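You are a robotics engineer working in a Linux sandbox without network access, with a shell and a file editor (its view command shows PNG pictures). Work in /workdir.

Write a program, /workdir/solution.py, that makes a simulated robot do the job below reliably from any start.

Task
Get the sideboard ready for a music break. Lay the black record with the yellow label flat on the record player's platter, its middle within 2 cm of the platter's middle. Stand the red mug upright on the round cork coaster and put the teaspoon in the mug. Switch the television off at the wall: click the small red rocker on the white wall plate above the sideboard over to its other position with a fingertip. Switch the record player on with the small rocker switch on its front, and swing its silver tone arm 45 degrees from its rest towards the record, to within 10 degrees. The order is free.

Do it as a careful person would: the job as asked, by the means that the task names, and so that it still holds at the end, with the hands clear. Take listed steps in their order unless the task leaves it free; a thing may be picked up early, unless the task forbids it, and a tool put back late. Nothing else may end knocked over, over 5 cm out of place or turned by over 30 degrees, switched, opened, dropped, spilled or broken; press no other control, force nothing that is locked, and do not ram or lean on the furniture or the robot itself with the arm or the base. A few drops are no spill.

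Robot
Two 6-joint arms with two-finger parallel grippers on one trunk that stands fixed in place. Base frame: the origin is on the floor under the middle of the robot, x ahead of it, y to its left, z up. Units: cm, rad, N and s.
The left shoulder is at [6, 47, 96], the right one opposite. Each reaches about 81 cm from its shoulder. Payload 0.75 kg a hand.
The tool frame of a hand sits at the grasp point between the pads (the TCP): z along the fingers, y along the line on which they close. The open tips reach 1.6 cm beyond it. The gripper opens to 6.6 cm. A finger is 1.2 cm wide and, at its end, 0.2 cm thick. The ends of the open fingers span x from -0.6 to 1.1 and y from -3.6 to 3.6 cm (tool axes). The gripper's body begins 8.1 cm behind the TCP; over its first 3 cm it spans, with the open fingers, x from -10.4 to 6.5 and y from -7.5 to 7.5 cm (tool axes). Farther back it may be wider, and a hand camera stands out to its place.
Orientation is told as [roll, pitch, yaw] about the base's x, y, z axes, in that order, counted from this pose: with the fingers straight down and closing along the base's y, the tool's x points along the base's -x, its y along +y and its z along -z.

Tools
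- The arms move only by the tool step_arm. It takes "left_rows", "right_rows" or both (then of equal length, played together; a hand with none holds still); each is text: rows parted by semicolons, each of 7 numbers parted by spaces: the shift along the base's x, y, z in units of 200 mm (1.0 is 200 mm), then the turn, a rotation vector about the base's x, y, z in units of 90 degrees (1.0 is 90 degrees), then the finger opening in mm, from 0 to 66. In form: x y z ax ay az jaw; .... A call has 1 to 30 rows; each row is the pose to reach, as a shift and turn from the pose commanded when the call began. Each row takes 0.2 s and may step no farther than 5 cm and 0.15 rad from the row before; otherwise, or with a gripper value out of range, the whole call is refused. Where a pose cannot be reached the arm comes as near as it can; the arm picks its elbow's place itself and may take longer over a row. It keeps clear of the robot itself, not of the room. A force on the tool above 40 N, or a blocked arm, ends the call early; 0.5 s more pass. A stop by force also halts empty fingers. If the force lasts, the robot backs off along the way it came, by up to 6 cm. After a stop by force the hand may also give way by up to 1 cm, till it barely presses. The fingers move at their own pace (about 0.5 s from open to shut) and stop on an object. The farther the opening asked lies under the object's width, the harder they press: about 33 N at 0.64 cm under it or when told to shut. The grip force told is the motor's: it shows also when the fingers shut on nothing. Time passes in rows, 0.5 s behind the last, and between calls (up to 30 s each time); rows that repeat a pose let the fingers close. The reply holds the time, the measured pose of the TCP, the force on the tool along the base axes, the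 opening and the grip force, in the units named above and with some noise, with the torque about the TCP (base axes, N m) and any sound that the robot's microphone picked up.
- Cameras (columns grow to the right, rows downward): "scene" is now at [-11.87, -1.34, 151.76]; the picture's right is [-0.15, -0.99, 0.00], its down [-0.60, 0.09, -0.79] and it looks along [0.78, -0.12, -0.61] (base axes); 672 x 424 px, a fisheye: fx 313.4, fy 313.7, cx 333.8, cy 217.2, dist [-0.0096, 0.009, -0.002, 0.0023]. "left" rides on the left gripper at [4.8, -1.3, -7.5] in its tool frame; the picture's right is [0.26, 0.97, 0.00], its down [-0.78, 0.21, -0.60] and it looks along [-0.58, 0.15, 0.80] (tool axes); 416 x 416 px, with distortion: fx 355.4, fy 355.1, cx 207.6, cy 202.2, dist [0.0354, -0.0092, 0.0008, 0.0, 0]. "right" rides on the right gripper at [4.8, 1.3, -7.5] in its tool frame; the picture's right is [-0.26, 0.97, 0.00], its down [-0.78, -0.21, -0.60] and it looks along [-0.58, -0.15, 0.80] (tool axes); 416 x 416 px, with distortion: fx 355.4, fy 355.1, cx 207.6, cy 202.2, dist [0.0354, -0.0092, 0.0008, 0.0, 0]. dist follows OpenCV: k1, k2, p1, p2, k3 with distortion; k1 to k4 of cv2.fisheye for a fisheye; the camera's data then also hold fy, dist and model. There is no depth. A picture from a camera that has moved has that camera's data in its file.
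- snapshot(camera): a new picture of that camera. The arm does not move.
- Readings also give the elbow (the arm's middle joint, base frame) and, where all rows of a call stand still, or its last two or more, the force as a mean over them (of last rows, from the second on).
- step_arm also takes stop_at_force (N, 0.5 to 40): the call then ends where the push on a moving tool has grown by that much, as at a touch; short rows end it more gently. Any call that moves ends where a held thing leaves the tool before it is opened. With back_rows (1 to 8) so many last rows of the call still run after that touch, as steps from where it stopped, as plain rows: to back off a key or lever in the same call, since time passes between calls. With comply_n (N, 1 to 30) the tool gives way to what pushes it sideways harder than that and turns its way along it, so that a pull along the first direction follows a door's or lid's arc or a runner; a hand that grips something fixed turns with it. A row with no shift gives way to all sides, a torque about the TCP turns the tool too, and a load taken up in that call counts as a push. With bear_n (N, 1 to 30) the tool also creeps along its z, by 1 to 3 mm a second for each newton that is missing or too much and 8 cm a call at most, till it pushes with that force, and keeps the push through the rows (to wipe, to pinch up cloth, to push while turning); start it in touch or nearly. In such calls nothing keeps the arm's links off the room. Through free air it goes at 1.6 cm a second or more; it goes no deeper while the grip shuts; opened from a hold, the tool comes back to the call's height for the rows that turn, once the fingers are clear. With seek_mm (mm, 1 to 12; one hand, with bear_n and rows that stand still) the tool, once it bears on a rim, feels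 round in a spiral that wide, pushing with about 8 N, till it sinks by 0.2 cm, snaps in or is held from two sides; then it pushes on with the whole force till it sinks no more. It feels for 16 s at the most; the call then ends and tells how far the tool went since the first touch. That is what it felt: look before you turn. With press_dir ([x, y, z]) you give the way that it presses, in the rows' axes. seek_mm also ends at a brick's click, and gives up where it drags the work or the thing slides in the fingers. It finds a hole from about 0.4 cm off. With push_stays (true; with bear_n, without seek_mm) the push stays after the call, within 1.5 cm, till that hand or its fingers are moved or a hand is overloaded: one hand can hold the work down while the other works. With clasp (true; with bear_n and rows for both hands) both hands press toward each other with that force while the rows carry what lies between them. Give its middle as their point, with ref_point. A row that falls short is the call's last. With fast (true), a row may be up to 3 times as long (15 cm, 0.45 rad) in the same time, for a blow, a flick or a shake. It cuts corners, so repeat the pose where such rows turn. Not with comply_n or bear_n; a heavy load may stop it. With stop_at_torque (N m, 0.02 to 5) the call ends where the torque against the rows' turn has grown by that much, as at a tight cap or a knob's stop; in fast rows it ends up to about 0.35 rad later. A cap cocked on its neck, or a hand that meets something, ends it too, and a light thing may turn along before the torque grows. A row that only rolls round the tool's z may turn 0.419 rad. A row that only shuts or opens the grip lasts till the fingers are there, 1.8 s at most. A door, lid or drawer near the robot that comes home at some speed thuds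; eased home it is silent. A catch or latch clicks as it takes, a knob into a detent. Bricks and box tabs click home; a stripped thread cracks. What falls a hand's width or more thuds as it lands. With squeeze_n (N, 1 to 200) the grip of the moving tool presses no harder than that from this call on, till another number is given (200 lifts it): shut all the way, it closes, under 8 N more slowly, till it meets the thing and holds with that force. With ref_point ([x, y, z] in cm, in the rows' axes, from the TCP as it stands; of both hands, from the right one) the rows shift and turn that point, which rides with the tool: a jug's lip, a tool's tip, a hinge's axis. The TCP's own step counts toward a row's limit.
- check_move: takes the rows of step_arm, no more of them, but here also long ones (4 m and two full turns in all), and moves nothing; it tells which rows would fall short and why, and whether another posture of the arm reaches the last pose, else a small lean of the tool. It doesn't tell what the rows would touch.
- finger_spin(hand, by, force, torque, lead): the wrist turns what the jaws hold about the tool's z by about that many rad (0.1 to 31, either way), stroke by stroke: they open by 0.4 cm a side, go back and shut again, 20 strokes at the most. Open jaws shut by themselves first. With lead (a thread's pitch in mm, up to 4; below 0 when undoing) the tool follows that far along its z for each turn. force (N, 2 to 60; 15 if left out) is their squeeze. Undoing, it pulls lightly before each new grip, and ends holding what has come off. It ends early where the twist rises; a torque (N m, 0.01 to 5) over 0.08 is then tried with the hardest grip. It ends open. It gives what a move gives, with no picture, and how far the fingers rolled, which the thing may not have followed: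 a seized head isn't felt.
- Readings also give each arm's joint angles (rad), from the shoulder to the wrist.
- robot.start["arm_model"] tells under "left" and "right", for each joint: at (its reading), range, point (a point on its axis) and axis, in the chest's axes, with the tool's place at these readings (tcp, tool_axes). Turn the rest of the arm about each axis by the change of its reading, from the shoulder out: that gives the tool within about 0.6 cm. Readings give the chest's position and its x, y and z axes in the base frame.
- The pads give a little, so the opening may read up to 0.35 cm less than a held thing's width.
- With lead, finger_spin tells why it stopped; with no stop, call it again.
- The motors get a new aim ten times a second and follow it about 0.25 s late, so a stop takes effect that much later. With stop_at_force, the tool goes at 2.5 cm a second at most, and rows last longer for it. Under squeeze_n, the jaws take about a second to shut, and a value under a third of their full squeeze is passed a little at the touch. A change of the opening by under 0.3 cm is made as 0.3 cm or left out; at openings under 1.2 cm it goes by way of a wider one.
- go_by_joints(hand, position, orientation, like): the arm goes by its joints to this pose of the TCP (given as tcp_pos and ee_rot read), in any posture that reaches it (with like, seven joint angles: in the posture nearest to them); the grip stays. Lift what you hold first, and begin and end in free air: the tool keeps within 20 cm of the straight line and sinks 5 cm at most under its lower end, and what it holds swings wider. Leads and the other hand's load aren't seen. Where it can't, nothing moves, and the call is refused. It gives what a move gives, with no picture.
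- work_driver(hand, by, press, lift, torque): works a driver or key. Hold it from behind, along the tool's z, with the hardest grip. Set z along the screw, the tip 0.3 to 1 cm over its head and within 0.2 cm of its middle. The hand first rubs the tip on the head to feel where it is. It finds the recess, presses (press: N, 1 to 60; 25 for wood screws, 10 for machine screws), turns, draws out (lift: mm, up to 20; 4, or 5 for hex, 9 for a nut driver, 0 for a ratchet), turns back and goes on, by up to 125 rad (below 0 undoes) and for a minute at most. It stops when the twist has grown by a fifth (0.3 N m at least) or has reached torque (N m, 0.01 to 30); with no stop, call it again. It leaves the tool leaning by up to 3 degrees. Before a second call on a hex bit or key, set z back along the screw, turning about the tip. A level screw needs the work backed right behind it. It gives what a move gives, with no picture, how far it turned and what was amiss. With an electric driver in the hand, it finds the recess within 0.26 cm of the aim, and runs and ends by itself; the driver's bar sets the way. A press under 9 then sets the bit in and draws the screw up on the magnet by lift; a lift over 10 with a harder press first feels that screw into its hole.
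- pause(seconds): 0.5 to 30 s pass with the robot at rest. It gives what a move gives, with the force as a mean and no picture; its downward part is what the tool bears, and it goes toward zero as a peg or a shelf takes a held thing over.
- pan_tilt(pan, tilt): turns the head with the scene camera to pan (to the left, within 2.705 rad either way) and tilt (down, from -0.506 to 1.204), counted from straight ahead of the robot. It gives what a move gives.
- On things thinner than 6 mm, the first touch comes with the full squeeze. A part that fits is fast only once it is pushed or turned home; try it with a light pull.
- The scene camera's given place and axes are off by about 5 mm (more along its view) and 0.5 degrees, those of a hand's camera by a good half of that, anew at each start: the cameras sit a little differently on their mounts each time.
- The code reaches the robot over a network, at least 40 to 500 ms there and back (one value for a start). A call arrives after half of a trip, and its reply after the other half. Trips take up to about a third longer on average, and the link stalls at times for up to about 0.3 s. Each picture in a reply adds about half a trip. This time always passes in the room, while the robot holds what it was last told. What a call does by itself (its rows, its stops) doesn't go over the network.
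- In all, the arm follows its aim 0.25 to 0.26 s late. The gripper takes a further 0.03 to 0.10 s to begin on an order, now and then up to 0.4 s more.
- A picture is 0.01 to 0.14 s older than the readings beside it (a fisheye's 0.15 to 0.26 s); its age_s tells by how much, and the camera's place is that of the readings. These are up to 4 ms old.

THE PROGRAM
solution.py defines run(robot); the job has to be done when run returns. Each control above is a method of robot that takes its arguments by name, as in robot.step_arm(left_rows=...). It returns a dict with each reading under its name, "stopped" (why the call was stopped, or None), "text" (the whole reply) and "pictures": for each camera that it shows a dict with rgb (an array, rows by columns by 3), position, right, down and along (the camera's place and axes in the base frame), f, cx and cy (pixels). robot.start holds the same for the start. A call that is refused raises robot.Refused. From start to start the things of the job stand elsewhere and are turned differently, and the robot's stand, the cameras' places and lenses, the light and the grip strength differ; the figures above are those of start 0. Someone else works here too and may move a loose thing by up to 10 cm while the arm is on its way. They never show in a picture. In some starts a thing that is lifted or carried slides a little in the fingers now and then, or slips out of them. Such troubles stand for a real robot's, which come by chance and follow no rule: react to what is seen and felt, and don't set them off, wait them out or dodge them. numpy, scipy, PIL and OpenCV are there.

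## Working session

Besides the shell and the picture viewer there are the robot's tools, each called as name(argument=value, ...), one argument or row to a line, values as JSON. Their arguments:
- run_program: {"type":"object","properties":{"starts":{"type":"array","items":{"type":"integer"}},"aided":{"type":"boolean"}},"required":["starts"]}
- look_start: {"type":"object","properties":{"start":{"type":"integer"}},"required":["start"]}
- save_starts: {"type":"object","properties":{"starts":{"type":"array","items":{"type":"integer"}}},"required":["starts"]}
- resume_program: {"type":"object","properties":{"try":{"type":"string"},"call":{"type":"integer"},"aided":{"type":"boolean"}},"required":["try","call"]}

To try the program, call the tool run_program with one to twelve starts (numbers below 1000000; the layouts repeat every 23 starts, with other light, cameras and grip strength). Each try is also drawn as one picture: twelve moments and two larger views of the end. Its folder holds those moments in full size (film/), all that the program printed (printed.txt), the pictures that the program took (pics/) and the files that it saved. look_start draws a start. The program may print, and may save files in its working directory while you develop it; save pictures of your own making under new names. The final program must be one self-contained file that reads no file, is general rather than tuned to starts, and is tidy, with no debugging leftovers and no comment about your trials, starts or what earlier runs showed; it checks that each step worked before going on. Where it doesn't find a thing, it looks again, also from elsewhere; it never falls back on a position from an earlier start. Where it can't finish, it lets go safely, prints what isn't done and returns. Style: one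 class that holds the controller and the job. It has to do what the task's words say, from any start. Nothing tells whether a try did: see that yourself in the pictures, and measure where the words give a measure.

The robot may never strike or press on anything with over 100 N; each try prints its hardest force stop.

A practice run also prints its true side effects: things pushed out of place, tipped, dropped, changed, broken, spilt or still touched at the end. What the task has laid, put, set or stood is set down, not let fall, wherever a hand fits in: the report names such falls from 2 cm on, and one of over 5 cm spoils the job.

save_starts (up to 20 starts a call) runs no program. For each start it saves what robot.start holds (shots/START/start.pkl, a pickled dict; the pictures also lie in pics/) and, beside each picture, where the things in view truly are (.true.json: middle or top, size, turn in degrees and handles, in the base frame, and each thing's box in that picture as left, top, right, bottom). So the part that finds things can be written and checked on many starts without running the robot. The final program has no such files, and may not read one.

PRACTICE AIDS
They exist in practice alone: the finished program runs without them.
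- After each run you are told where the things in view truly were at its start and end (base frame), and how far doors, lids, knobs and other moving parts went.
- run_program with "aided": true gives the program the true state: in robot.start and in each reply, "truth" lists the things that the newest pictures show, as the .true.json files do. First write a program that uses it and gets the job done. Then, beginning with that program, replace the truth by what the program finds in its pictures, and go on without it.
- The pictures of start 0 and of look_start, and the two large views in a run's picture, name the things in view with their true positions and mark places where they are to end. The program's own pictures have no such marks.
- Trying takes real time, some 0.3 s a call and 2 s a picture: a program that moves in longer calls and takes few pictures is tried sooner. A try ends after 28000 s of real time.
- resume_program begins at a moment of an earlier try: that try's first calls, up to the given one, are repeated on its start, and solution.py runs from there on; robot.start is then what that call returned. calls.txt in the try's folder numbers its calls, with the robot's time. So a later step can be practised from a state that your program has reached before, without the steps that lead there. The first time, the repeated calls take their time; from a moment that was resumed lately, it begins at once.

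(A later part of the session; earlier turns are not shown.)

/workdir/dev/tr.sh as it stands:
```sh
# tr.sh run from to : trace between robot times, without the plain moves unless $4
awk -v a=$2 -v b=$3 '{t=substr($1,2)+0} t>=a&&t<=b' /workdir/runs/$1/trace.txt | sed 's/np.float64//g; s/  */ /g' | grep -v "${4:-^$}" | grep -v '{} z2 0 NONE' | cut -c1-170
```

run_program(
  starts=[200,201,202,203,204,205,206,207,208,209,210,211],
  aided=true,
)

```text
start 200: the program ran to its end; ended at 247 s after 150 calls; force stops 0; side effects: none; picture: runs/015_start200/film.png
truly, at the start (base frame, cm): sea songs record middle [60.0, -31.0, 78.1], turned 90.0 degrees; record player platter top [52.4, 16.0, 76.4], turned 90.0 degrees; red mug middle [38.1, -47.0, 73.5], turned -98.0 degrees; cork coaster middle [56.4, -16.7, 69.3], turned -161.0 degrees; teaspoon middle [46.1, -27.2, 69.3], turned 13.0 degrees; television fused spur switch middle [75.4, -29.3, 96.8], turned to 12.0 degrees (shut -12.0, open 12.0); record player switch middle [38.9, 0.0, 72.4], turned to -12.0 degrees (shut -12.0, open 12.0); tone arm middle [50.9, 0.0, 77.7], turned to 0.0 degrees (shut 0.0, open 55.0); platter middle [52.4, 16.0, 75.8], turned to 0.0 degrees (shut 0.0, open 360.0); record player middle [52.4, 12.0, 72.9], turned -90.0 degrees
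truly, at the end (base frame, cm): sea songs record middle [52.9, 15.3, 76.5], turned -97.0 degrees; record player platter top [52.4, 16.0, 76.4], turned -159.0 degrees; red mug middle [57.6, -17.9, 74.1], turned -40.0 degrees; cork coaster middle [56.4, -16.7, 69.3], turned -161.0 degrees; teaspoon middle [58.9, -17.3, 76.5], turned 68.0 degrees; record player switch middle [38.9, 0.0, 72.4], turned to 12.0 degrees (shut -12.0, open 12.0); tone arm middle [53.9, 7.1, 77.7], turned to 45.1 degrees (shut 0.0, open 55.0); television button middle [70.9, -64.0, 110.5], slid to -0.0 (shut 0.0, open 0.2); volume dial middle [47.4, -59.0, 73.5], turned to 0.0 degrees (shut 0.0, open 240.0); tuning dial middle [47.4, -65.0, 73.5], turned to 0.0 degrees (shut 0.0, open 270.0); house blend capsule middle [40.0, -58.0, 70.3], turned 90.0 degrees; radio middle [54.4, -56.0, 85.5], turned -90.0 degrees
truly, parts that move: television fused spur switch turns from -12 (shut) to 12 (open) degrees: 12 at the start, -12 to 12 on the way, -12 at the end; record player switch turns from -12 (shut) to 12 (open) degrees: -12 at the start, -12 to 12 on the way, 12 at the end; tone arm turns from 0 (shut) to 55 (open) degrees: 0 at the start, 0 to 45.1 on the way, 45.1 at the end; platter turns from 0 (shut) to 360 (open) degrees: 0 at the start, -2081.4 to 1.6 on the way, -2081.4 at the end; tuning dial turns from 0 (shut) to 270 (open) degrees: 0 at the start, 0 to 0 on the way, 0 at the end; volume dial turns from 0 (shut) to 240 (open) degrees: 0 at the start, 0 to 0 on the way, 0 at the end; television button slides from 0 (shut) to 2 (open) mm: -0 at the start, -0 to -0 on the way, -0 at the end; left games cupboard door turns from 0 (shut) to 95 (open) degrees: 0 at the start, 0 to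 0 on the way, 0 at the end

start 201: the program ran to its end; ended at 486 s after 240 calls; force stops 0; side effects: sea record doesn't lie flat; picture: runs/015_start201/film.png
truly, at the start (base frame, cm): sea songs record middle [60.0, -26.0, 78.1], turned 90.0 degrees; record player platter top [52.4, 21.0, 76.4], turned 90.0 degrees; red mug middle [39.8, -32.9, 73.5], turned -42.0 degrees; cork coaster middle [65.1, -12.8, 69.3], turned -151.0 degrees; teaspoon middle [46.5, -16.3, 69.3], turned -128.0 degrees; television fused spur switch middle [75.4, -24.3, 96.8], turned to 12.0 degrees (shut -12.0, open 12.0); record player switch middle [38.9, 5.0, 72.4], turned to -12.0 degrees (shut -12.0, open 12.0); tone arm middle [50.9, 5.0, 77.7], turned to 0.0 degrees (shut 0.0, open 55.0); platter middle [52.4, 21.0, 75.8], turned to 0.0 degrees (shut 0.0, open 360.0); record player middle [52.4, 17.0, 72.9], turned -90.0 degrees
truly, at the end (base frame, cm): sea songs record middle [44.4, 16.8, 76.2], turned 163.0 degrees; record player platter top [52.4, 21.0, 76.4], turned 110.0 degrees; red mug middle [65.5, -14.1, 74.1], turned -75.0 degrees; cork coaster middle [65.2, -12.8, 69.3], turned -150.0 degrees; tone arm middle [50.9, 5.0, 77.7], turned to 0.0 degrees (shut 0.0, open 55.0); television button middle [70.9, -59.0, 110.5], slid to -0.0 (shut 0.0, open 0.2); tuning dial middle [47.4, -60.0, 73.5], turned to 0.0 degrees (shut 0.0, open 270.0); volume dial middle [47.4, -54.0, 73.5], turned to 0.0 degrees (shut 0.0, open 240.0); house blend capsule middle [40.0, -53.0, 70.3], turned 90.0 degrees; radio middle [54.4, -51.0, 85.5], turned -90.0 degrees
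truly, parts that move: television fused spur switch turns from -12 (shut) to 12 (open) degrees: 12 at the start, -12 to 12 on the way, -12 at the end; record player switch turns from -12 (shut) to 12 (open) degrees: -12 at the start, -12 to -12 on the way, -12 at the end; tone arm turns from 0 (shut) to 55 (open) degrees: 0 at the start, 0 to 0 on the way, 0 at the end; platter turns from 0 (shut) to 360 (open) degrees: 0 at the start, -3 to 19.6 on the way, 19.5 at the end; tuning dial turns from 0 (shut) to 270 (open) degrees: 0 at the start, 0 to 0 on the way, 0 at the end; volume dial turns from 0 (shut) to 240 (open) degrees: 0 at the start, 0 to 0 on the way, 0 at the end; television button slides from 0 (shut) to 2 (open) mm: -0 at the start, -0 to -0 on the way, -0 at the end; left games cupboard door turns from 0 (shut) to 95 (open) degrees: 0 at the start, 0 to 0 on the way, 0 at the end
Trouble: the record is no longer where it was
Trouble: the record is no longer where it was
Trouble: the record is no longer where it was
Trouble: the record is no longer where it was
Trouble: the record is no longer where it was
Trouble: the record is no longer where it was
Trouble: the spoon is no longer where it was
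Trouble: the record is no longer where it was
Trouble: the record is no longer where it was
Trouble: the record is no longer where it was
Trouble: the record is no longer where it was
Trouble: the record is no longer where it was
Trouble: the record is no longer where it was
Not done: lay the record on the platter (the record is no longer where it was).
Not done: swing the tone arm (the record has to lie on the platter first).
Not done: switch the player on (the record has to lie on the platter first).

start 202: the program ran to its end; ended at 1042 s after 566 calls; force stops 0; side effects: none; picture: runs/015_start202/film.png
truly, at the start (base frame, cm): sea songs record middle [60.0, -31.0, 78.1], turned 90.0 degrees; record player platter top [52.4, 16.0, 76.4], turned 90.0 degrees; red mug middle [40.8, -42.4, 73.5], turned -164.0 degrees; cork coaster middle [66.8, -19.6, 69.3], turned -73.0 degrees; teaspoon middle [40.2, -19.2, 69.3], turned -39.0 degrees; television fused spur switch middle [75.4, -29.3, 96.8], turned to 12.0 degrees (shut -12.0, open 12.0); record player switch middle [38.9, 0.0, 72.4], turned to -12.0 degrees (shut -12.0, open 12.0); tone arm middle [50.9, 0.0, 77.7], turned to 0.0 degrees (shut 0.0, open 55.0); platter middle [52.4, 16.0, 75.8], turned to 0.0 degrees (shut 0.0, open 360.0); radio middle [54.4, -56.0, 85.5], turned -90.0 degrees; jar candle middle [60.0, -31.0, 73.5], turned 90.0 degrees; record player middle [52.4, 12.0, 72.9], turned -90.0 degrees; volume dial middle [47.4, -59.0, 73.5], turned to 0.0 degrees (shut 0.0, open 240.0); house blend capsule middle [40.0, -58.0, 70.3], turned 90.0 degrees
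truly, at the end (base frame, cm): sea songs record middle [51.8, 15.7, 76.5], turned -176.0 degrees; record player platter top [52.4, 16.0, 76.4], turned 125.0 degrees; red mug middle [66.4, -21.0, 74.1], turned -110.0 degrees; cork coaster middle [66.8, -19.6, 69.3], turned -73.0 degrees; teaspoon middle [69.1, -20.3, 76.3], turned 70.0 degrees; television fused spur switch middle [75.4, -29.3, 96.8], turned to -12.0 degrees (shut -12.0, open 12.0); record player switch middle [38.9, 0.0, 72.4], turned to 12.0 degrees (shut -12.0, open 12.0); tone arm middle [53.9, 7.1, 77.7], turned to 45.2 degrees (shut 0.0, open 55.0); television button middle [70.9, -64.0, 110.5], slid to -0.0 (shut 0.0, open 0.2); volume dial middle [47.4, -59.0, 73.5], turned to 0.0 degrees (shut 0.0, open 240.0); tuning dial middle [47.4, -65.0, 73.5], turned to 0.0 degrees (shut 0.0, open 270.0); house blend capsule middle [40.0, -58.0, 70.3], turned 90.0 degrees; radio middle [54.4, -56.0, 85.5], turned -90.0 degrees
truly, parts that move: television fused spur switch turns from -12 (shut) to 12 (open) degrees: 12 at the start, -12 to 12 on the way, -12 at the end; record player switch turns from -12 (shut) to 12 (open) degrees: -12 at the start, -12 to 12 on the way, 12 at the end; tone arm turns from 0 (shut) to 55 (open) degrees: 0 at the start, 0 to 45.2 on the way, 45.2 at the end; platter turns from 0 (shut) to 360 (open) degrees: 0 at the start, -3556.8 to 4.9 on the way, -3556.8 at the end; volume dial turns from 0 (shut) to 240 (open) degrees: 0 at the start, 0 to 0 on the way, 0 at the end; tuning dial turns from 0 (shut) to 270 (open) degrees: 0 at the start, 0 to 0 on the way, 0 at the end; television button slides from 0 (shut) to 2 (open) mm: -0 at the start, -0 to -0 on the way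, -0 at the end; left games cupboard door turns from 0 (shut) to 95 (open) degrees: 0 at the start, 0 to 0 on the way, 0 at the end
Trouble: cannot find the spoon
Trouble: cannot make out the coaster
Trouble: cannot find the coaster
Trouble: cannot make out the coaster
Trouble: cannot find the coaster
Trouble: cannot make out the coaster
Trouble: cannot find the coaster
Trouble: cannot make out the coaster
Trouble: cannot find the coaster
Trouble: cannot make out the coaster
Trouble: cannot find the coaster
Trouble: cannot make out the coaster
Trouble: neither hand can get a view of the mug
Trouble: neither hand can get a view of the mug
Trouble: neither hand can get a view of the mug
Trouble: neither hand can get a view of the mug
Trouble: neither hand can get a view of the mug
Trouble: neither hand can get a view of the mug
Not done: stand the mug on the coaster (cannot make out the coaster).
Not done: put the teaspoon in the mug (neither hand can get a view of the mug).

start 203: the program ran to its end; ended at 421 s after 267 calls; force stops 0; side effects: none; picture: runs/015_start203/film.png
truly, at the start (base frame, cm): sea songs record middle [60.0, -31.0, 78.1], turned 90.0 degrees; record player platter top [52.4, 16.0, 76.4], turned 90.0 degrees; red mug middle [40.3, -43.9, 73.5], turned -121.0 degrees; cork coaster middle [62.7, -18.1, 69.3], turned 73.0 degrees; teaspoon middle [40.3, -16.5, 69.3], turned 14.0 degrees; television fused spur switch middle [75.4, -29.3, 96.8], turned to 12.0 degrees (shut -12.0, open 12.0); record player switch middle [38.9, 0.0, 72.4], turned to -12.0 degrees (shut -12.0, open 12.0); tone arm middle [50.9, 0.0, 77.7], turned to 0.0 degrees (shut 0.0, open 55.0); platter middle [52.4, 16.0, 75.8], turned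 to 0.0 degrees (shut 0.0, open 360.0); record player middle [52.4, 12.0, 72.9], turned -90.0 degrees
truly, at the end (base frame, cm): sea songs record middle [52.1, 15.3, 76.5], turned -170.0 degrees; record player platter top [52.4, 16.0, 76.4], turned 125.0 degrees; red mug middle [64.1, -18.9, 74.1], turned -46.0 degrees; cork coaster middle [62.8, -18.1, 69.3], turned 73.0 degrees; teaspoon middle [64.9, -18.3, 76.2], turned 76.0 degrees; record player switch middle [38.9, 0.0, 72.4], turned to 12.0 degrees (shut -12.0, open 12.0); tone arm middle [53.9, 7.1, 77.7], turned to 45.2 degrees (shut 0.0, open 55.0); television button middle [70.9, -64.0, 110.5], slid to -0.0 (shut 0.0, open 0.2); volume dial middle [47.4, -59.0, 73.5], turned to 0.0 degrees (shut 0.0, open 240.0); tuning dial middle [47.4, -65.0, 73.5], turned to 0.0 degrees (shut 0.0, open 270.0); house blend capsule middle [40.0, -58.0, 70.3], turned 90.0 degrees; radio middle [54.4, -56.0, 85.5], turned -90.0 degrees
truly, parts that move: television fused spur switch turns from -12 (shut) to 12 (open) degrees: 12 at the start, -12 to 12 on the way, -12 at the end; record player switch turns from -12 (shut) to 12 (open) degrees: -12 at the start, -12 to 12 on the way, 12 at the end; tone arm turns from 0 (shut) to 55 (open) degrees: 0 at the start, 0 to 45.2 on the way, 45.2 at the end; platter turns from 0 (shut) to 360 (open) degrees: 0 at the start, -2118.7 to 1.1 on the way, -2118.7 at the end; volume dial turns from 0 (shut) to 240 (open) degrees: 0 at the start, 0 to 0 on the way, 0 at the end; tuning dial turns from 0 (shut) to 270 (open) degrees: 0 at the start, 0 to 0 on the way, 0 at the end; television button slides from 0 (shut) to 2 (open) mm: -0 at the start, -0 to -0 on the way, -0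 at the end; left games cupboard door turns from 0 (shut) to 95 (open) degrees: 0 at the start, 0 to 0 on the way, 0 at the end
Trouble: cannot make out the coaster
Trouble: cannot find the coaster

start 204: the program ran to its end; ended at 256 s after 160 calls; force stops 0; side effects: none; picture: runs/015_start204/film.png
truly, at the start (base frame, cm): sea songs record middle [65.0, -31.0, 78.1], turned 90.0 degrees; record player platter top [57.4, 16.0, 76.4], turned 90.0 degrees; red mug middle [45.6, -38.8, 73.5], turned 104.0 degrees; cork coaster middle [59.4, -18.6, 69.3], turned -70.0 degrees; teaspoon middle [44.7, -22.4, 69.3], turned 142.0 degrees; record player switch middle [43.9, 0.0, 72.4], turned to -12.0 degrees (shut -12.0, open 12.0); tone arm middle [55.9, 0.0, 77.7], turned to 0.0 degrees (shut 0.0, open 55.0); platter middle [57.4, 16.0, 75.8], turned to 0.0 degrees (shut 0.0, open 360.0); record player middle [57.4, 12.0, 72.9], turned -90.0 degrees
truly, at the end (base frame, cm): sea songs record middle [57.5, 15.9, 76.5], turned 171.0 degrees; record player platter top [57.4, 16.0, 76.4], turned 105.0 degrees; red mug middle [59.0, -17.1, 74.1], turned 109.0 degrees; cork coaster middle [59.4, -18.6, 69.3], turned -70.0 degrees; teaspoon middle [61.3, -18.5, 76.0], turned 97.0 degrees; record player switch middle [43.9, 0.0, 72.4], turned to 12.0 degrees (shut -12.0, open 12.0); tone arm middle [58.7, 6.8, 77.7], turned to 43.4 degrees (shut 0.0, open 55.0); house blend capsule middle [45.0, -58.0, 70.3], turned 90.0 degrees; volume dial middle [52.4, -59.0, 73.5], turned to 0.0 degrees (shut 0.0, open 240.0); tuning dial middle [52.4, -65.0, 73.5], turned to 0.0 degrees (shut 0.0, open 270.0)
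truly, parts that move: record player switch turns from -12 (shut) to 12 (open) degrees: -12 at the start, -12 to 12 on the way, 12 at the end; tone arm turns from 0 (shut) to 55 (open) degrees: 0 at the start, 0 to 43.4 on the way, 43.4 at the end; platter turns from 0 (shut) to 360 (open) degrees: 0 at the start, -2637 to 3.6 on the way, -2637 at the end; volume dial turns from 0 (shut) to 240 (open) degrees: 0 at the start, 0 to 0 on the way, 0 at the end; tuning dial turns from 0 (shut) to 270 (open) degrees: 0 at the start, 0 to 0 on the way, 0 at the end; television button slides from 0 (shut) to 2 (open) mm: -0 at the start, -0 to -0 on the way, -0 at the end; left games cupboard door turns from 0 (shut) to 95 (open) degrees: 0 at the start, 0 to 0 on the way, 0 at the end; record drawer slides from 0 (shut) to 300 (open) mm: 0 at the start, 0 to 0 on the way, 0 at the end

start 205: the program ran to its end; ended at 256 s after 164 calls; force stops 0; side effects: none; picture: runs/015_start205/film.png
truly, at the start (base frame, cm): sea songs record middle [60.0, -26.0, 78.1], turned 90.0 degrees; record player platter top [52.4, 21.0, 76.4], turned 90.0 degrees; red mug middle [39.4, -40.4, 73.5], turned -47.0 degrees; cork coaster middle [59.7, -14.9, 69.3], turned -176.0 degrees; teaspoon middle [44.6, -20.7, 69.3], turned -137.0 degrees; television fused spur switch middle [75.4, -24.3, 96.8], turned to 12.0 degrees (shut -12.0, open 12.0); record player switch middle [38.9, 5.0, 72.4], turned to -12.0 degrees (shut -12.0, open 12.0); tone arm middle [50.9, 5.0, 77.7], turned to 0.0 degrees (shut 0.0, open 55.0); radio middle [54.4, -51.0, 85.5], turned -90.0 degrees; jar candle middle [60.0, -26.0, 73.5], turned 90.0 degrees; volume dial middle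 [47.4, -54.0, 73.5], turned to 0.0 degrees (shut 0.0, open 240.0); house blend capsule middle [40.0, -53.0, 70.3], turned 90.0 degrees; platter middle [52.4, 21.0, 75.8], turned to 0.0 degrees (shut 0.0, open 360.0)
truly, at the end (base frame, cm): sea songs record middle [52.4, 21.2, 76.5], turned -110.0 degrees; record player platter top [52.4, 21.0, 76.4], turned -179.0 degrees; red mug middle [61.1, -16.0, 74.1], turned -44.0 degrees; cork coaster middle [59.7, -14.9, 69.3], turned -176.0 degrees; record player switch middle [38.9, 5.0, 72.4], turned to 12.0 degrees (shut -12.0, open 12.0); tone arm middle [54.1, 12.2, 77.7], turned to 46.6 degrees (shut 0.0, open 55.0); television button middle [70.9, -59.0, 110.5], slid to -0.0 (shut 0.0, open 0.2); tuning dial middle [47.4, -60.0, 73.5], turned to 0.0 degrees (shut 0.0, open 270.0); volume dial middle [47.4, -54.0, 73.5], turned to 0.0 degrees (shut 0.0, open 240.0); house blend capsule middle [40.0, -53.0, 70.3], turned 90.0 degrees; radio middle [54.4, -51.0, 85.5], turned -90.0 degrees
truly, parts that move: television fused spur switch turns from -12 (shut) to 12 (open) degrees: 12 at the start, -12 to 12 on the way, -12 at the end; record player switch turns from -12 (shut) to 12 (open) degrees: -12 at the start, -12 to 12 on the way, 12 at the end; tone arm turns from 0 (shut) to 55 (open) degrees: 0 at the start, 0 to 46.6 on the way, 46.6 at the end; volume dial turns from 0 (shut) to 240 (open) degrees: 0 at the start, 0 to 0 on the way, 0 at the end; platter turns from 0 (shut) to 360 (open) degrees: 0 at the start, -2450.2 to 4 on the way, -2450.2 at the end; tuning dial turns from 0 (shut) to 270 (open) degrees: 0 at the start, 0 to 0 on the way, 0 at the end; television button slides from 0 (shut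) to 2 (open) mm: -0 at the start, -0 to -0 on the way, -0 at the end; left games cupboard door turns from 0 (shut) to 95 (open) degrees: 0 at the start, 0 to 0 on the way, 0 at the end

start 206: the program ran to its end; ended at 341 s after 192 calls; force stops 1, the hardest at 40 N; side effects: none; picture: runs/015_start206/film.png
truly, at the start (base frame, cm): sea songs record middle [60.0, -26.0, 78.1], turned 90.0 degrees; record player platter top [52.4, 21.0, 76.4], turned 90.0 degrees; red mug middle [40.0, -38.9, 73.5], turned 113.0 degrees; cork coaster middle [52.3, -7.4, 69.3], turned 75.0 degrees; teaspoon middle [47.3, -23.1, 69.3], turned 71.0 degrees; record player switch middle [38.9, 5.0, 72.4], turned to -12.0 degrees (shut -12.0, open 12.0); tone arm middle [50.9, 5.0, 77.7], turned to 0.0 degrees (shut 0.0, open 55.0); platter middle [52.4, 21.0, 75.8], turned to 0.0 degrees (shut 0.0, open 360.0); record player middle [52.4, 17.0, 72.9], turned -90.0 degrees
truly, at the end (base frame, cm): sea songs record middle [51.9, 21.0, 76.5], turned 132.0 degrees; record player platter top [52.4, 21.0, 76.4], turned 63.0 degrees; red mug middle [51.3, -8.6, 74.1], turned -132.0 degrees; cork coaster middle [52.3, -7.4, 69.3], turned 75.0 degrees; teaspoon middle [54.4, -7.7, 76.2], turned 83.0 degrees; record player switch middle [38.9, 5.0, 72.4], turned to 12.0 degrees (shut -12.0, open 12.0); tone arm middle [53.8, 12.0, 77.7], turned to 44.6 degrees (shut 0.0, open 55.0); television button middle [70.9, -59.0, 110.5], slid to -0.0 (shut 0.0, open 0.2); volume dial middle [47.4, -54.0, 73.5], turned to 0.0 degrees (shut 0.0, open 240.0); tuning dial middle [47.4, -60.0, 73.5], turned to 0.0 degrees (shut 0.0, open 270.0); house blend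 capsule middle [40.0, -53.0, 70.3], turned 90.0 degrees; radio middle [54.4, -51.0, 85.5], turned -90.0 degrees
truly, parts that move: record player switch turns from -12 (shut) to 12 (open) degrees: -12 at the start, -12 to 12 on the way, 12 at the end; tone arm turns from 0 (shut) to 55 (open) degrees: 0 at the start, 0 to 44.6 on the way, 44.6 at the end; platter turns from 0 (shut) to 360 (open) degrees: 0 at the start, -3874.3 to 4.7 on the way, -3874.3 at the end; tuning dial turns from 0 (shut) to 270 (open) degrees: 0 at the start, 0 to 0 on the way, 0 at the end; volume dial turns from 0 (shut) to 240 (open) degrees: 0 at the start, 0 to 0 on the way, 0 at the end; television button slides from 0 (shut) to 2 (open) mm: -0 at the start, -0 to -0 on the way, -0 at the end; television fused spur switch turns from -12 (shut) to 12 (open) degrees: 12 at the start, -12 to 12 on the way, -12 at the end; left games cupboard door turns from 0 (shut) to 95 (open) degrees: 0 at the start, 0 to 0 on the way, 0 at the end
Trouble: the spoon is no longer where it was

start 207: the program ran to its end; ended at 669 s after 467 calls; force stops 0; side effects: red mug broken; red mug was dropped, not set down; picture: runs/015_start207/film.png
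truly, at the start (base frame, cm): sea songs record middle [60.0, -31.0, 78.1], turned 90.0 degrees; record player platter top [52.4, 16.0, 76.4], turned 90.0 degrees; red mug middle [40.6, -42.8, 73.5], turned -25.0 degrees; cork coaster middle [65.4, -14.0, 69.3], turned 93.0 degrees; teaspoon middle [40.6, -33.0, 69.3], turned -102.0 degrees; television fused spur switch middle [75.4, -29.3, 96.8], turned to 12.0 degrees (shut -12.0, open 12.0); record player switch middle [38.9, 0.0, 72.4], turned to -12.0 degrees (shut -12.0, open 12.0); tone arm middle [50.9, 0.0, 77.7], turned to 0.0 degrees (shut 0.0, open 55.0); platter middle [52.4, 16.0, 75.8], turned to 0.0 degrees (shut 0.0, open 360.0); record player middle [52.4, 12.0, 72.9], turned -90.0 degrees
truly, at the end (base frame, cm): sea songs record middle [52.0, 16.3, 76.5], turned 157.0 degrees; record player platter top [52.4, 16.0, 76.4], turned 100.0 degrees; cork coaster middle [65.4, -14.0, 69.3], turned 93.0 degrees; teaspoon middle [40.6, -33.0, 69.3], turned -102.0 degrees; record player switch middle [38.9, 0.0, 72.4], turned to 12.0 degrees (shut -12.0, open 12.0); tone arm middle [53.8, 7.0, 77.7], turned to 44.7 degrees (shut 0.0, open 55.0); television button middle [70.9, -64.0, 110.5], slid to -0.0 (shut 0.0, open 0.2); volume dial middle [47.4, -59.0, 73.5], turned to 0.0 degrees (shut 0.0, open 240.0); house blend capsule middle [40.0, -58.0, 70.3], turned 90.0 degrees; radio middle [54.4, -56.0, 85.5], turned -90.0 degrees
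truly, parts that move: television fused spur switch turns from -12 (shut) to 12 (open) degrees: 12 at the start, -12 to 12 on the way, -12 at the end; record player switch turns from -12 (shut) to 12 (open) degrees: -12 at the start, -12 to 12 on the way, 12 at the end; tone arm turns from 0 (shut) to 55 (open) degrees: 0 at the start, 0 to 44.7 on the way, 44.7 at the end; platter turns from 0 (shut) to 360 (open) degrees: 0 at the start, -2255.5 to 6.3 on the way, -2255.5 at the end; volume dial turns from 0 (shut) to 240 (open) degrees: 0 at the start, 0 to 0 on the way, 0 at the end; tuning dial turns from 0 (shut) to 270 (open) degrees: 0 at the start, 0 to 0 on the way, 0 at the end; television button slides from 0 (shut) to 2 (open) mm: -0 at the start, -0 to -0 on the way, -0 at the end; left games cupboard door turns from 0 (shut) to 95 (open) degrees: 0 at the start, 0 to 0 on the way, 0 at the end
Trouble: the right arm was stopped (right hand): the held thing left the tool; the commanded pose is now the measured one
Trouble: cannot find the mug
Trouble: cannot find the mug
Trouble: cannot find the mug
Trouble: cannot find the mug
Trouble: cannot find the mug
Trouble: cannot find the mug
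Trouble: cannot find the mug
Trouble: cannot find the mug
Trouble: cannot find the mug
Trouble: cannot find the mug
Trouble: cannot find the mug
Trouble: cannot find the mug
Trouble: cannot find the mug
Trouble: cannot find the mug
Trouble: cannot find the mug
Trouble: cannot find the mug
Trouble: cannot find the mug
Trouble: cannot find the mug
Trouble: cannot find the mug
Trouble: cannot find the mug
Trouble: cannot find the mug
Trouble: cannot find the mug
Trouble: cannot find the mug
Trouble: cannot find the mug
Not done: stand the mug on the coaster (cannot find the mug).
Not done: put the teaspoon in the mug (cannot find the mug).

start 208: the program ran to its end; ended at 277 s after 173 calls; force stops 1, the hardest at 41 N; side effects: none; picture: runs/015_start208/film.png
truly, at the start (base frame, cm): sea songs record middle [65.0, -36.0, 78.1], turned 90.0 degrees; record player platter top [57.4, 11.0, 76.4], turned 90.0 degrees; red mug middle [48.8, -35.6, 73.5], turned -68.0 degrees; cork coaster middle [61.9, -19.8, 69.3], turned 51.0 degrees; teaspoon middle [45.6, -20.9, 69.3], turned -75.0 degrees; television fused spur switch middle [80.4, -34.3, 96.8], turned to 12.0 degrees (shut -12.0, open 12.0); record player switch middle [43.9, -5.0, 72.4], turned to -12.0 degrees (shut -12.0, open 12.0); tone arm middle [55.9, -5.0, 77.7], turned to 0.0 degrees (shut 0.0, open 55.0); platter middle [57.4, 11.0, 75.8], turned to 0.0 degrees (shut 0.0, open 360.0); record player middle [57.4, 7.0, 72.9], turned -90.0 degrees
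truly, at the end (base frame, cm): sea songs record middle [57.5, 11.3, 76.5], turned -32.0 degrees; record player platter top [57.4, 11.0, 76.4], turned -95.0 degrees; red mug middle [63.0, -20.5, 74.1], turned -16.0 degrees; cork coaster middle [61.9, -19.8, 69.3], turned 51.0 degrees; teaspoon middle [62.6, -18.0, 76.4], turned 153.0 degrees; television fused spur switch middle [80.4, -34.3, 96.8], turned to -12.0 degrees (shut -12.0, open 12.0); tone arm middle [59.0, 2.2, 77.7], turned to 45.9 degrees (shut 0.0, open 55.0); house blend capsule middle [45.0, -63.0, 70.3], turned 90.0 degrees; volume dial middle [52.4, -64.0, 73.5], turned to 0.0 degrees (shut 0.0, open 240.0)
truly, parts that move: television fused spur switch turns from -12 (shut) to 12 (open) degrees: 12 at the start, -12 to 12 on the way, -12 at the end; record player switch turns from -12 (shut) to 12 (open) degrees: -12 at the start, -12 to 12 on the way, 12 at the end; tone arm turns from 0 (shut) to 55 (open) degrees: 0 at the start, 0 to 45.9 on the way, 45.9 at the end; platter turns from 0 (shut) to 360 (open) degrees: 0 at the start, -1.6 to 7.3 on the way, 7.2 at the end; volume dial turns from 0 (shut) to 240 (open) degrees: 0 at the start, 0 to 0 on the way, 0 at the end; tuning dial turns from 0 (shut) to 270 (open) degrees: 0 at the start, 0 to 0 on the way, 0 at the end; left games cupboard door turns from 0 (shut) to 95 (open) degrees: 0 at the start, 0 to 0 on the way, 0 at the end; right games cupboard door turns from 0 (shut) to 95 (open) degrees: 0 at the start, 0 to 0 on the way, 0 at the end

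start 209: the program ran to its end; ended at 979 s after 480 calls; force stops 22, the hardest at 40 N; side effects: none; picture: runs/015_start209/film.png
truly, at the start (base frame, cm): sea songs record middle [60.0, -11.0, 78.1], turned 90.0 degrees; record player platter top [52.4, 36.0, 76.4], turned 90.0 degrees; red mug middle [38.6, -29.3, 73.5], turned -176.0 degrees; cork coaster middle [62.3, 8.1, 69.3], turned 82.0 degrees; teaspoon middle [44.4, -7.4, 69.3], turned 23.0 degrees; record player switch middle [38.9, 20.0, 72.4], turned to -12.0 degrees (shut -12.0, open 12.0); tone arm middle [50.9, 20.0, 77.7], turned to 0.0 degrees (shut 0.0, open 55.0); tuning dial middle [47.4, -45.0, 73.5], turned to 0.0 degrees (shut 0.0, open 270.0); platter middle [52.4, 36.0, 75.8], turned to 0.0 degrees (shut 0.0, open 360.0); record player middle [52.4, 32.0, 72.9], turned -90.0 degrees
truly, at the end (base frame, cm): sea songs record middle [51.8, 35.8, 76.5], turned 180.0 degrees; record player platter top [52.4, 36.0, 76.4], turned 150.0 degrees; red mug middle [66.2, 10.2, 74.1], turned 27.0 degrees; cork coaster middle [62.4, 8.1, 69.3], turned 81.0 degrees; teaspoon middle [60.3, 0.9, 69.3], turned 95.0 degrees; record player switch middle [38.9, 20.0, 72.4], turned to 12.0 degrees (shut -12.0, open 12.0); tone arm middle [53.8, 27.0, 77.7], turned to 44.6 degrees (shut 0.0, open 55.0); tuning dial middle [47.4, -45.0, 73.5], turned to 0.0 degrees (shut 0.0, open 270.0)
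truly, parts that move: record player switch turns from -12 (shut) to 12 (open) degrees: -12 at the start, -12 to 12 on the way, 12 at the end; tone arm turns from 0 (shut) to 55 (open) degrees: 0 at the start, 0 to 44.8 on the way, 44.6 at the end; tuning dial turns from 0 (shut) to 270 (open) degrees: 0 at the start, 0 to 0 on the way, 0 at the end; platter turns from 0 (shut) to 360 (open) degrees: 0 at the start, -2642 to 2.4 on the way, -2642 at the end; volume dial turns from 0 (shut) to 240 (open) degrees: 0 at the start, 0 to 0 on the way, 0 at the end; left games cupboard door turns from 0 (shut) to 95 (open) degrees: 0 at the start, 0 to 0 on the way, 0 at the end; record drawer slides from 0 (shut) to 300 (open) mm: 0 at the start, 0 to 0 on the way, 0 at the end; right games cupboard door turns from 0 (shut) to 95 (open) degrees: 0 at the start, 0 to 0 on the way, 0 at the end
ngs are from after the stop); the commanded pose is now the measured one
Trouble: the left arm was stopped in row 6 (left hand): the force on the tool passed its limit at 40 N (the readings are from after the stop); the commanded pose is now the measured one
Trouble: the left arm was stopped in row 6 (left hand): the force on the tool passed its limit at 40 N (the readings are from after the stop); the commanded pose is now the measured one
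Trouble: the left arm was stopped in row 6 (left hand): the force on the tool passed its limit at 40 N (the readings are from after the stop); the commanded pose is now the measured one
Trouble: the left arm was stopped in row 6 (left hand): the force on the tool passed its limit at 40 N (the readings are from after the stop); the commanded pose is now the measured one
Trouble: the left arm was stopped in row 6 (left hand): the force on the tool passed its limit at 40 N (the readings are from after the stop); the commanded pose is now the measured one
Trouble: the left arm was stopped in row 6 (left hand): the force on the tool passed its limit at 40 N (the readings are from after the stop); the commanded pose is now the measured one
Trouble: the left arm was stopped in row 8 (left hand): the force on the tool passed its limit at 40 N (the readings are from after the stop); the commanded pose is now the measured one
Trouble: the left arm was stopped in row 4 (left hand): the force on the tool passed its limit at 40 N (the readings are from after the stop); the commanded pose is now the measured one
Trouble: the left arm was stopped in row 8 (left hand): the force on the tool passed its limit at 40 N (the readings are from after the stop); the commanded pose is now the measured one
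Trouble: the left arm was stopped in row 6 (left hand): the force on the tool passed its limit at 40 N (the readings are from after the stop); the commanded pose is now the measured one
Trouble: the left arm was stopped in row 11 (left hand): the held thing left the tool; the commanded pose is now the measured one
Not done: stand the mug on the coaster (the left arm was stopped in row 6 (left hand): the force on the tool passed its limit at 40 N (the readings are from after the stop); the commanded pose is now the measured one).
Not done: put the teaspoon in the mug (the left arm was stopped in row 6 (left hand): the force on the tool passed its limit at 40 N (the readings are from after the stop); the commanded pose is now the measured one).

start 210: the program ran to its end; ended at 334 s after 182 calls; force stops 0; side effects: none; picture: runs/015_start210/film.png
truly, at the start (base frame, cm): sea songs record middle [60.0, -31.0, 78.1], turned 90.0 degrees; record player platter top [52.4, 16.0, 76.4], turned 90.0 degrees; red mug middle [39.5, -50.4, 73.5], turned -7.0 degrees; cork coaster middle [51.9, -11.9, 69.3], turned 4.0 degrees; teaspoon middle [44.8, -25.1, 69.3], turned -52.0 degrees; record player switch middle [38.9, 0.0, 72.4], turned to -12.0 degrees (shut -12.0, open 12.0); tone arm middle [50.9, 0.0, 77.7], turned to 0.0 degrees (shut 0.0, open 55.0); platter middle [52.4, 16.0, 75.8], turned to 0.0 degrees (shut 0.0, open 360.0); radio middle [54.4, -56.0, 85.5], turned -90.0 degrees; record player middle [52.4, 12.0, 72.9], turned -90.0 degrees; jar candle middle [60.0, -31.0, 73.5], turned 90.0 degrees; volume dial middle [47.4, -59.0, 73.5], turned to 0.0 degrees (shut 0.0, open 240.0); house blend capsule middle [40.0, -58.0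, 70.3], turned 90.0 degrees
truly, at the end (base frame, cm): sea songs record middle [49.4, 15.9, 76.5], turned 94.0 degrees; record player platter top [52.4, 16.0, 76.4], turned 20.0 degrees; red mug middle [53.1, -11.8, 74.1], turned 1.0 degrees; cork coaster middle [52.0, -11.9, 69.3], turned 5.0 degrees; teaspoon middle [53.5, -12.1, 76.2], turned 75.0 degrees; record player switch middle [38.9, 0.0, 72.4], turned to 12.0 degrees (shut -12.0, open 12.0); tone arm middle [50.9, 0.0, 77.7], turned to 0.0 degrees (shut 0.0, open 55.0); volume dial middle [47.4, -59.0, 73.5], turned to 0.0 degrees (shut 0.0, open 240.0); television button middle [70.9, -64.0, 110.5], slid to -0.0 (shut 0.0, open 0.2); house blend capsule middle [40.0, -58.0, 70.3], turned 90.0 degrees; tuning dial middle [47.4, -65.0, 73.5], turned to 0.0 degrees (shut 0.0, open 270.0); radio middle [54.4, -56.0, 85.5], turned -90.0 degrees
truly, parts that move: record player switch turns from -12 (shut) to 12 (open) degrees: -12 at the start, -12 to 12 on the way, 12 at the end; tone arm turns from 0 (shut) to 55 (open) degrees: 0 at the start, 0 to 0 on the way, 0 at the end; platter turns from 0 (shut) to 360 (open) degrees: 0 at the start, -5261.3 to 11.3 on the way, -5261.3 at the end; volume dial turns from 0 (shut) to 240 (open) degrees: 0 at the start, 0 to 0 on the way, 0 at the end; tuning dial turns from 0 (shut) to 270 (open) degrees: 0 at the start, 0 to 0 on the way, 0 at the end; television button slides from 0 (shut) to 2 (open) mm: -0 at the start, -0 to -0 on the way, -0 at the end; left games cupboard door turns from 0 (shut) to 95 (open) degrees: 0 at the start, 0 to 0 on the way, 0 at the end; record drawer slides from 0 (shut) to 300 (open) mm: 0 at the start, 0 to 0 on the way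, 0 at the end
Trouble: cannot make out the tone arm
Trouble: cannot make out the tone arm
Trouble: cannot make out the tone arm
Trouble: cannot make out the tone arm
Trouble: cannot make out the tone arm
Trouble: cannot make out the tone arm
Trouble: cannot make out how the player rocker stands
Trouble: cannot make out how the player rocker stands
Trouble: cannot make out how the player rocker stands
Trouble: cannot make out how the player rocker stands
Trouble: cannot make out how the player rocker stands
Not done: swing the tone arm (cannot make out the tone arm).

start 211: the program ran to its end; ended at 304 s after 171 calls; force stops 0; side effects: none; picture: runs/015_start211/film.png
truly, at the start (base frame, cm): sea songs record middle [60.0, -31.0, 78.1], turned 90.0 degrees; record player platter top [52.4, 16.0, 76.4], turned 90.0 degrees; red mug middle [40.2, -45.8, 73.5], turned 53.0 degrees; cork coaster middle [51.6, -15.5, 69.3], turned -157.0 degrees; teaspoon middle [44.8, -27.3, 69.3], turned -113.0 degrees; television fused spur switch middle [75.4, -29.3, 96.8], turned to 12.0 degrees (shut -12.0, open 12.0); record player switch middle [38.9, 0.0, 72.4], turned to -12.0 degrees (shut -12.0, open 12.0); tone arm middle [50.9, 0.0, 77.7], turned to 0.0 degrees (shut 0.0, open 55.0); platter middle [52.4, 16.0, 75.8], turned to 0.0 degrees (shut 0.0, open 360.0); record player middle [52.4, 12.0, 72.9], turned -90.0 degrees
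truly, at the end (base frame, cm): sea songs record middle [51.8, 15.9, 76.5], turned 112.0 degrees; record player platter top [52.4, 16.0, 76.4], turned 54.0 degrees; red mug middle [51.9, -14.2, 74.1], turned 77.0 degrees; cork coaster middle [51.6, -15.5, 69.3], turned -158.0 degrees; record player switch middle [38.9, 0.0, 72.4], turned to 12.0 degrees (shut -12.0, open 12.0); tone arm middle [53.8, 7.0, 77.7], turned to 44.9 degrees (shut 0.0, open 55.0); television button middle [70.9, -64.0, 110.5], slid to -0.0 (shut 0.0, open 0.2); volume dial middle [47.4, -59.0, 73.5], turned to 0.0 degrees (shut 0.0, open 240.0); house blend capsule middle [40.0, -58.0, 70.3], turned 90.0 degrees; tuning dial middle [47.4, -65.0, 73.5], turned to 0.0 degrees (shut 0.0, open 270.0); radio middle [54.4, -56.0, 85.5], turned -90.0 degrees
truly, parts that move: television fused spur switch turns from -12 (shut) to 12 (open) degrees: 12 at the start, -12 to 12 on the way, -12 at the end; record player switch turns from -12 (shut) to 12 (open) degrees: -12 at the start, -12 to 12 on the way, 12 at the end; tone arm turns from 0 (shut) to 55 (open) degrees: 0 at the start, 0 to 44.9 on the way, 44.9 at the end; platter turns from 0 (shut) to 360 (open) degrees: 0 at the start, -2137.9 to 2.8 on the way, -2137.9 at the end; volume dial turns from 0 (shut) to 240 (open) degrees: 0 at the start, 0 to 0 on the way, 0 at the end; tuning dial turns from 0 (shut) to 270 (open) degrees: 0 at the start, 0 to 0 on the way, 0 at the end; television button slides from 0 (shut) to 2 (open) mm: -0 at the start, -0 to -0 on the way, -0 at the end; left games cupboard door turns from 0 (shut) to 95 (open) degrees: 0 at the start, 0 to 0 on the way, 0 at the end
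Trouble: the right arm was stopped in row 5 (right hand): the held thing left the tool; the commanded pose is now the measured one
```

```bash
cd /workdir/dev; sh tr.sh 015_start207 0 1000 'glide err\|  match' | sed -n '/>> stand_mug/,/!!/p' | head -40 | cut -c1-140; grep -B3 -A1 'held thing left' ../runs/015_start2{09,11}/trace.txt | grep -v '!!\|glide' | cut -c22-170; tail -4 ../runs/015_start208/trace.txt
```

```text
[74] >> stand_mug
[74] >> inspect coaster
[78] 30 go_b l [ 31.56 54.3 111.26] jaw 6.6 F [8.8, 1.3, 8.5] 
[80] 31 go_b r [ 55.46 -15.11 87.56] jaw 6.6 F [-17.3, -8.9, 1.3] 
[80] view 17 right {'coaster': 0.79} z2 2 ok
[80] find 17 coaster True score 0.72 [ 65.47 -14.01 69. ] 0
[80] >> inspect mug
[83] 32 go_b r [ 40.28 -42.46 96.96] jaw 6.6 F [18.0, 2.8, -0.7] 
[83] view 18 right {'mug': 0.97} z2 1 ok
[83] find 18 mug True score 0.28 [ 39.2 -42.25 69. ] 0
[83] turn 18 red 335.0 0.21
[83] >> pick mug right
[87] 33 go_b r [ 38.07 -37.97 83.71] jaw 6.6 F [3.0, 1.6, 4.8] 
[87] view 19 right {'mug': 0.83} z2 0 ok
[89] 34 step r [ 38.01 -37.94 83.48] jaw 3.6 F [1.4, 0.6, 4.9] 
[90] 35 step r [ 37.05 -39.49 80.34] jaw 3.6 F [2.8, 3.0, 4.2] 
[92] 36 step r [ 36.72 -39.78 77.34] jaw 3.6 F [2.6, 1.6, 5.4] 
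[93] 37 step r [ 36.75 -39.91 77.29] jaw 0.79 F [2.5, 1.1, 8.0] 
[95] 38 step r [ 36.61 -39.65 81.49] jaw 0.79 F [7.3, 2.1, -11.9] 
[95] >> holds right
[95] view 20 right {'mug': 0.95} z2 1 ok
[95] << holds True
[95] >> set_down mug coaster right
[98] 39 go_b r [ 32.68 -40.35 91.44] jaw 0.0 F [-12.3, -4.2, -1.6] stopped (right hand): the held thing left the tool; the commanded pose is
[98] !! RuntimeError('the right arm was stopped (right hand): the held thing left the tool; the commanded pose is now the measured one')
[103] >> stand_mug
[103] >> inspect coaster
[105] 43 go_b r [ 56.1 -18.06 87.53] jaw 6.6 F [-16.8, -14.3, -0.2] 
[105] view 21 right {'coaster': 0.79} z2 1 ok
[105] find 21 coaster True score 0.69 [ 65.5 -14.29 69. ] 0
[105] >> inspect mug
[105] >> search mug
[107] 44 pan_ r [ 56.17 -17.94 87.31] jaw 6.6 F [-15.9, -11.9, 0.6] 
[110] 45 go_b r [ 30.22 -57.74 111.68] jaw 6.6 F [10.4, -3.1, 6.8] 
[110] view 22 scene {'player': 0.98, 'player rocker': 1.0, 'wall rocker': 1.0, 'record': 0.86} z2 10 ok
[110] find 22 mug False score 0.00
[112] 46 pan_ r [ 30.19 -57.8 111.56] jaw 6.6 F [8.9, -3.1, 3.5] 
[112] view 23 scene {'player': 1.0, 'player rocker': 1.0, 'wall rocker': 1.0, 'record': 0.93} z2 1 ok
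[112] find 23 mug False score 0.00
[114] 47 pan_ r [ 30.09 -57.78 111.52] jaw 6.6 F [7.2, -3.6, 3.1] 
trace.txt-[110] view 19 right {'mug': 0.75} z2 1 ok
trace.txt-[110] << holds True
trace.txt-[110] >> set_down mug free spot right
trace.txt:[113]   42 go_b r [ 38.26 -26.21  83.59] jaw 0.0 F [3.2, 1.7, 3.8] stopped (right hand): the held thing left the tool; the commanded pose i
trace.txt-[113] >> holds right

trace.txt-[279]   115 step l [36.36 -0.52 70.73] jaw 3.26 F [-11.2, 19.8, 9.7] 
trace.txt-[280]   116 step l [36.44 -0.58 70.74] jaw 1.09 F [-5.9, 9.8, 9.2] 
trace.txt:[283]   117 step l [36.45 -0.09 74.91] jaw 0.0 F [-3.9, 7.7, 1.0] stopped in row 6 (left hand): the held thing left the tool; the commanded
trace.txt-[283] >> holds left

trace.txt-[906]   300 step l [45.74 20.48 80.34] jaw 3.01 F [2.1, -2.8, 6.6] 
trace.txt-[909]   301 step l [45.66 20.54 80.11] jaw 0.7 F [5.7, -3.9, 8.1] 
trace.txt:[912]   302 step l [47.21 28.23 80.03] jaw 0.0 F [-0.1, -0.7, -1.3] stopped in row 11 (left hand): the held thing left the tool; the comman
trace.txt-[913]   303 step l [47.26 28.2  80.02] jaw 2.59 F [4.9, -2.5, 0.4] 

trace.txt-[151]   60 step r [ 41.17 -25.76  70.91] jaw 3.04 F [-9.7, -4.2, 15.9] 
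trace.txt-[152]   61 step r [ 41.3  -25.53  70.87] jaw 1.09 F [-7.0, -3.9, 12.5] 
trace.txt:[155]   62 step r [ 41.07 -25.8   74.75] jaw 0.0 F [1.6, 0.9, 0.4] stopped in row 5 (right hand): the held thing left the tool; the command
trace.txt-[155] >> holds right
[271] << rocker_lean -0.20012712909351107
[274]   121 go_b r [ 59.79 -22.   115.57] jaw 6.61 F [15.5, 6.5, -1.2] 
[277]   122 go_b r [ 30.85 -56.44 111.22] jaw 6.61 F [10.3, -1.9, 6.4] 
[277] view 50 scene {'player': 1.0, 'player rocker': 1.0, 'wall rocker': 1.0, 'record': 0.36} z2 1 ok
```

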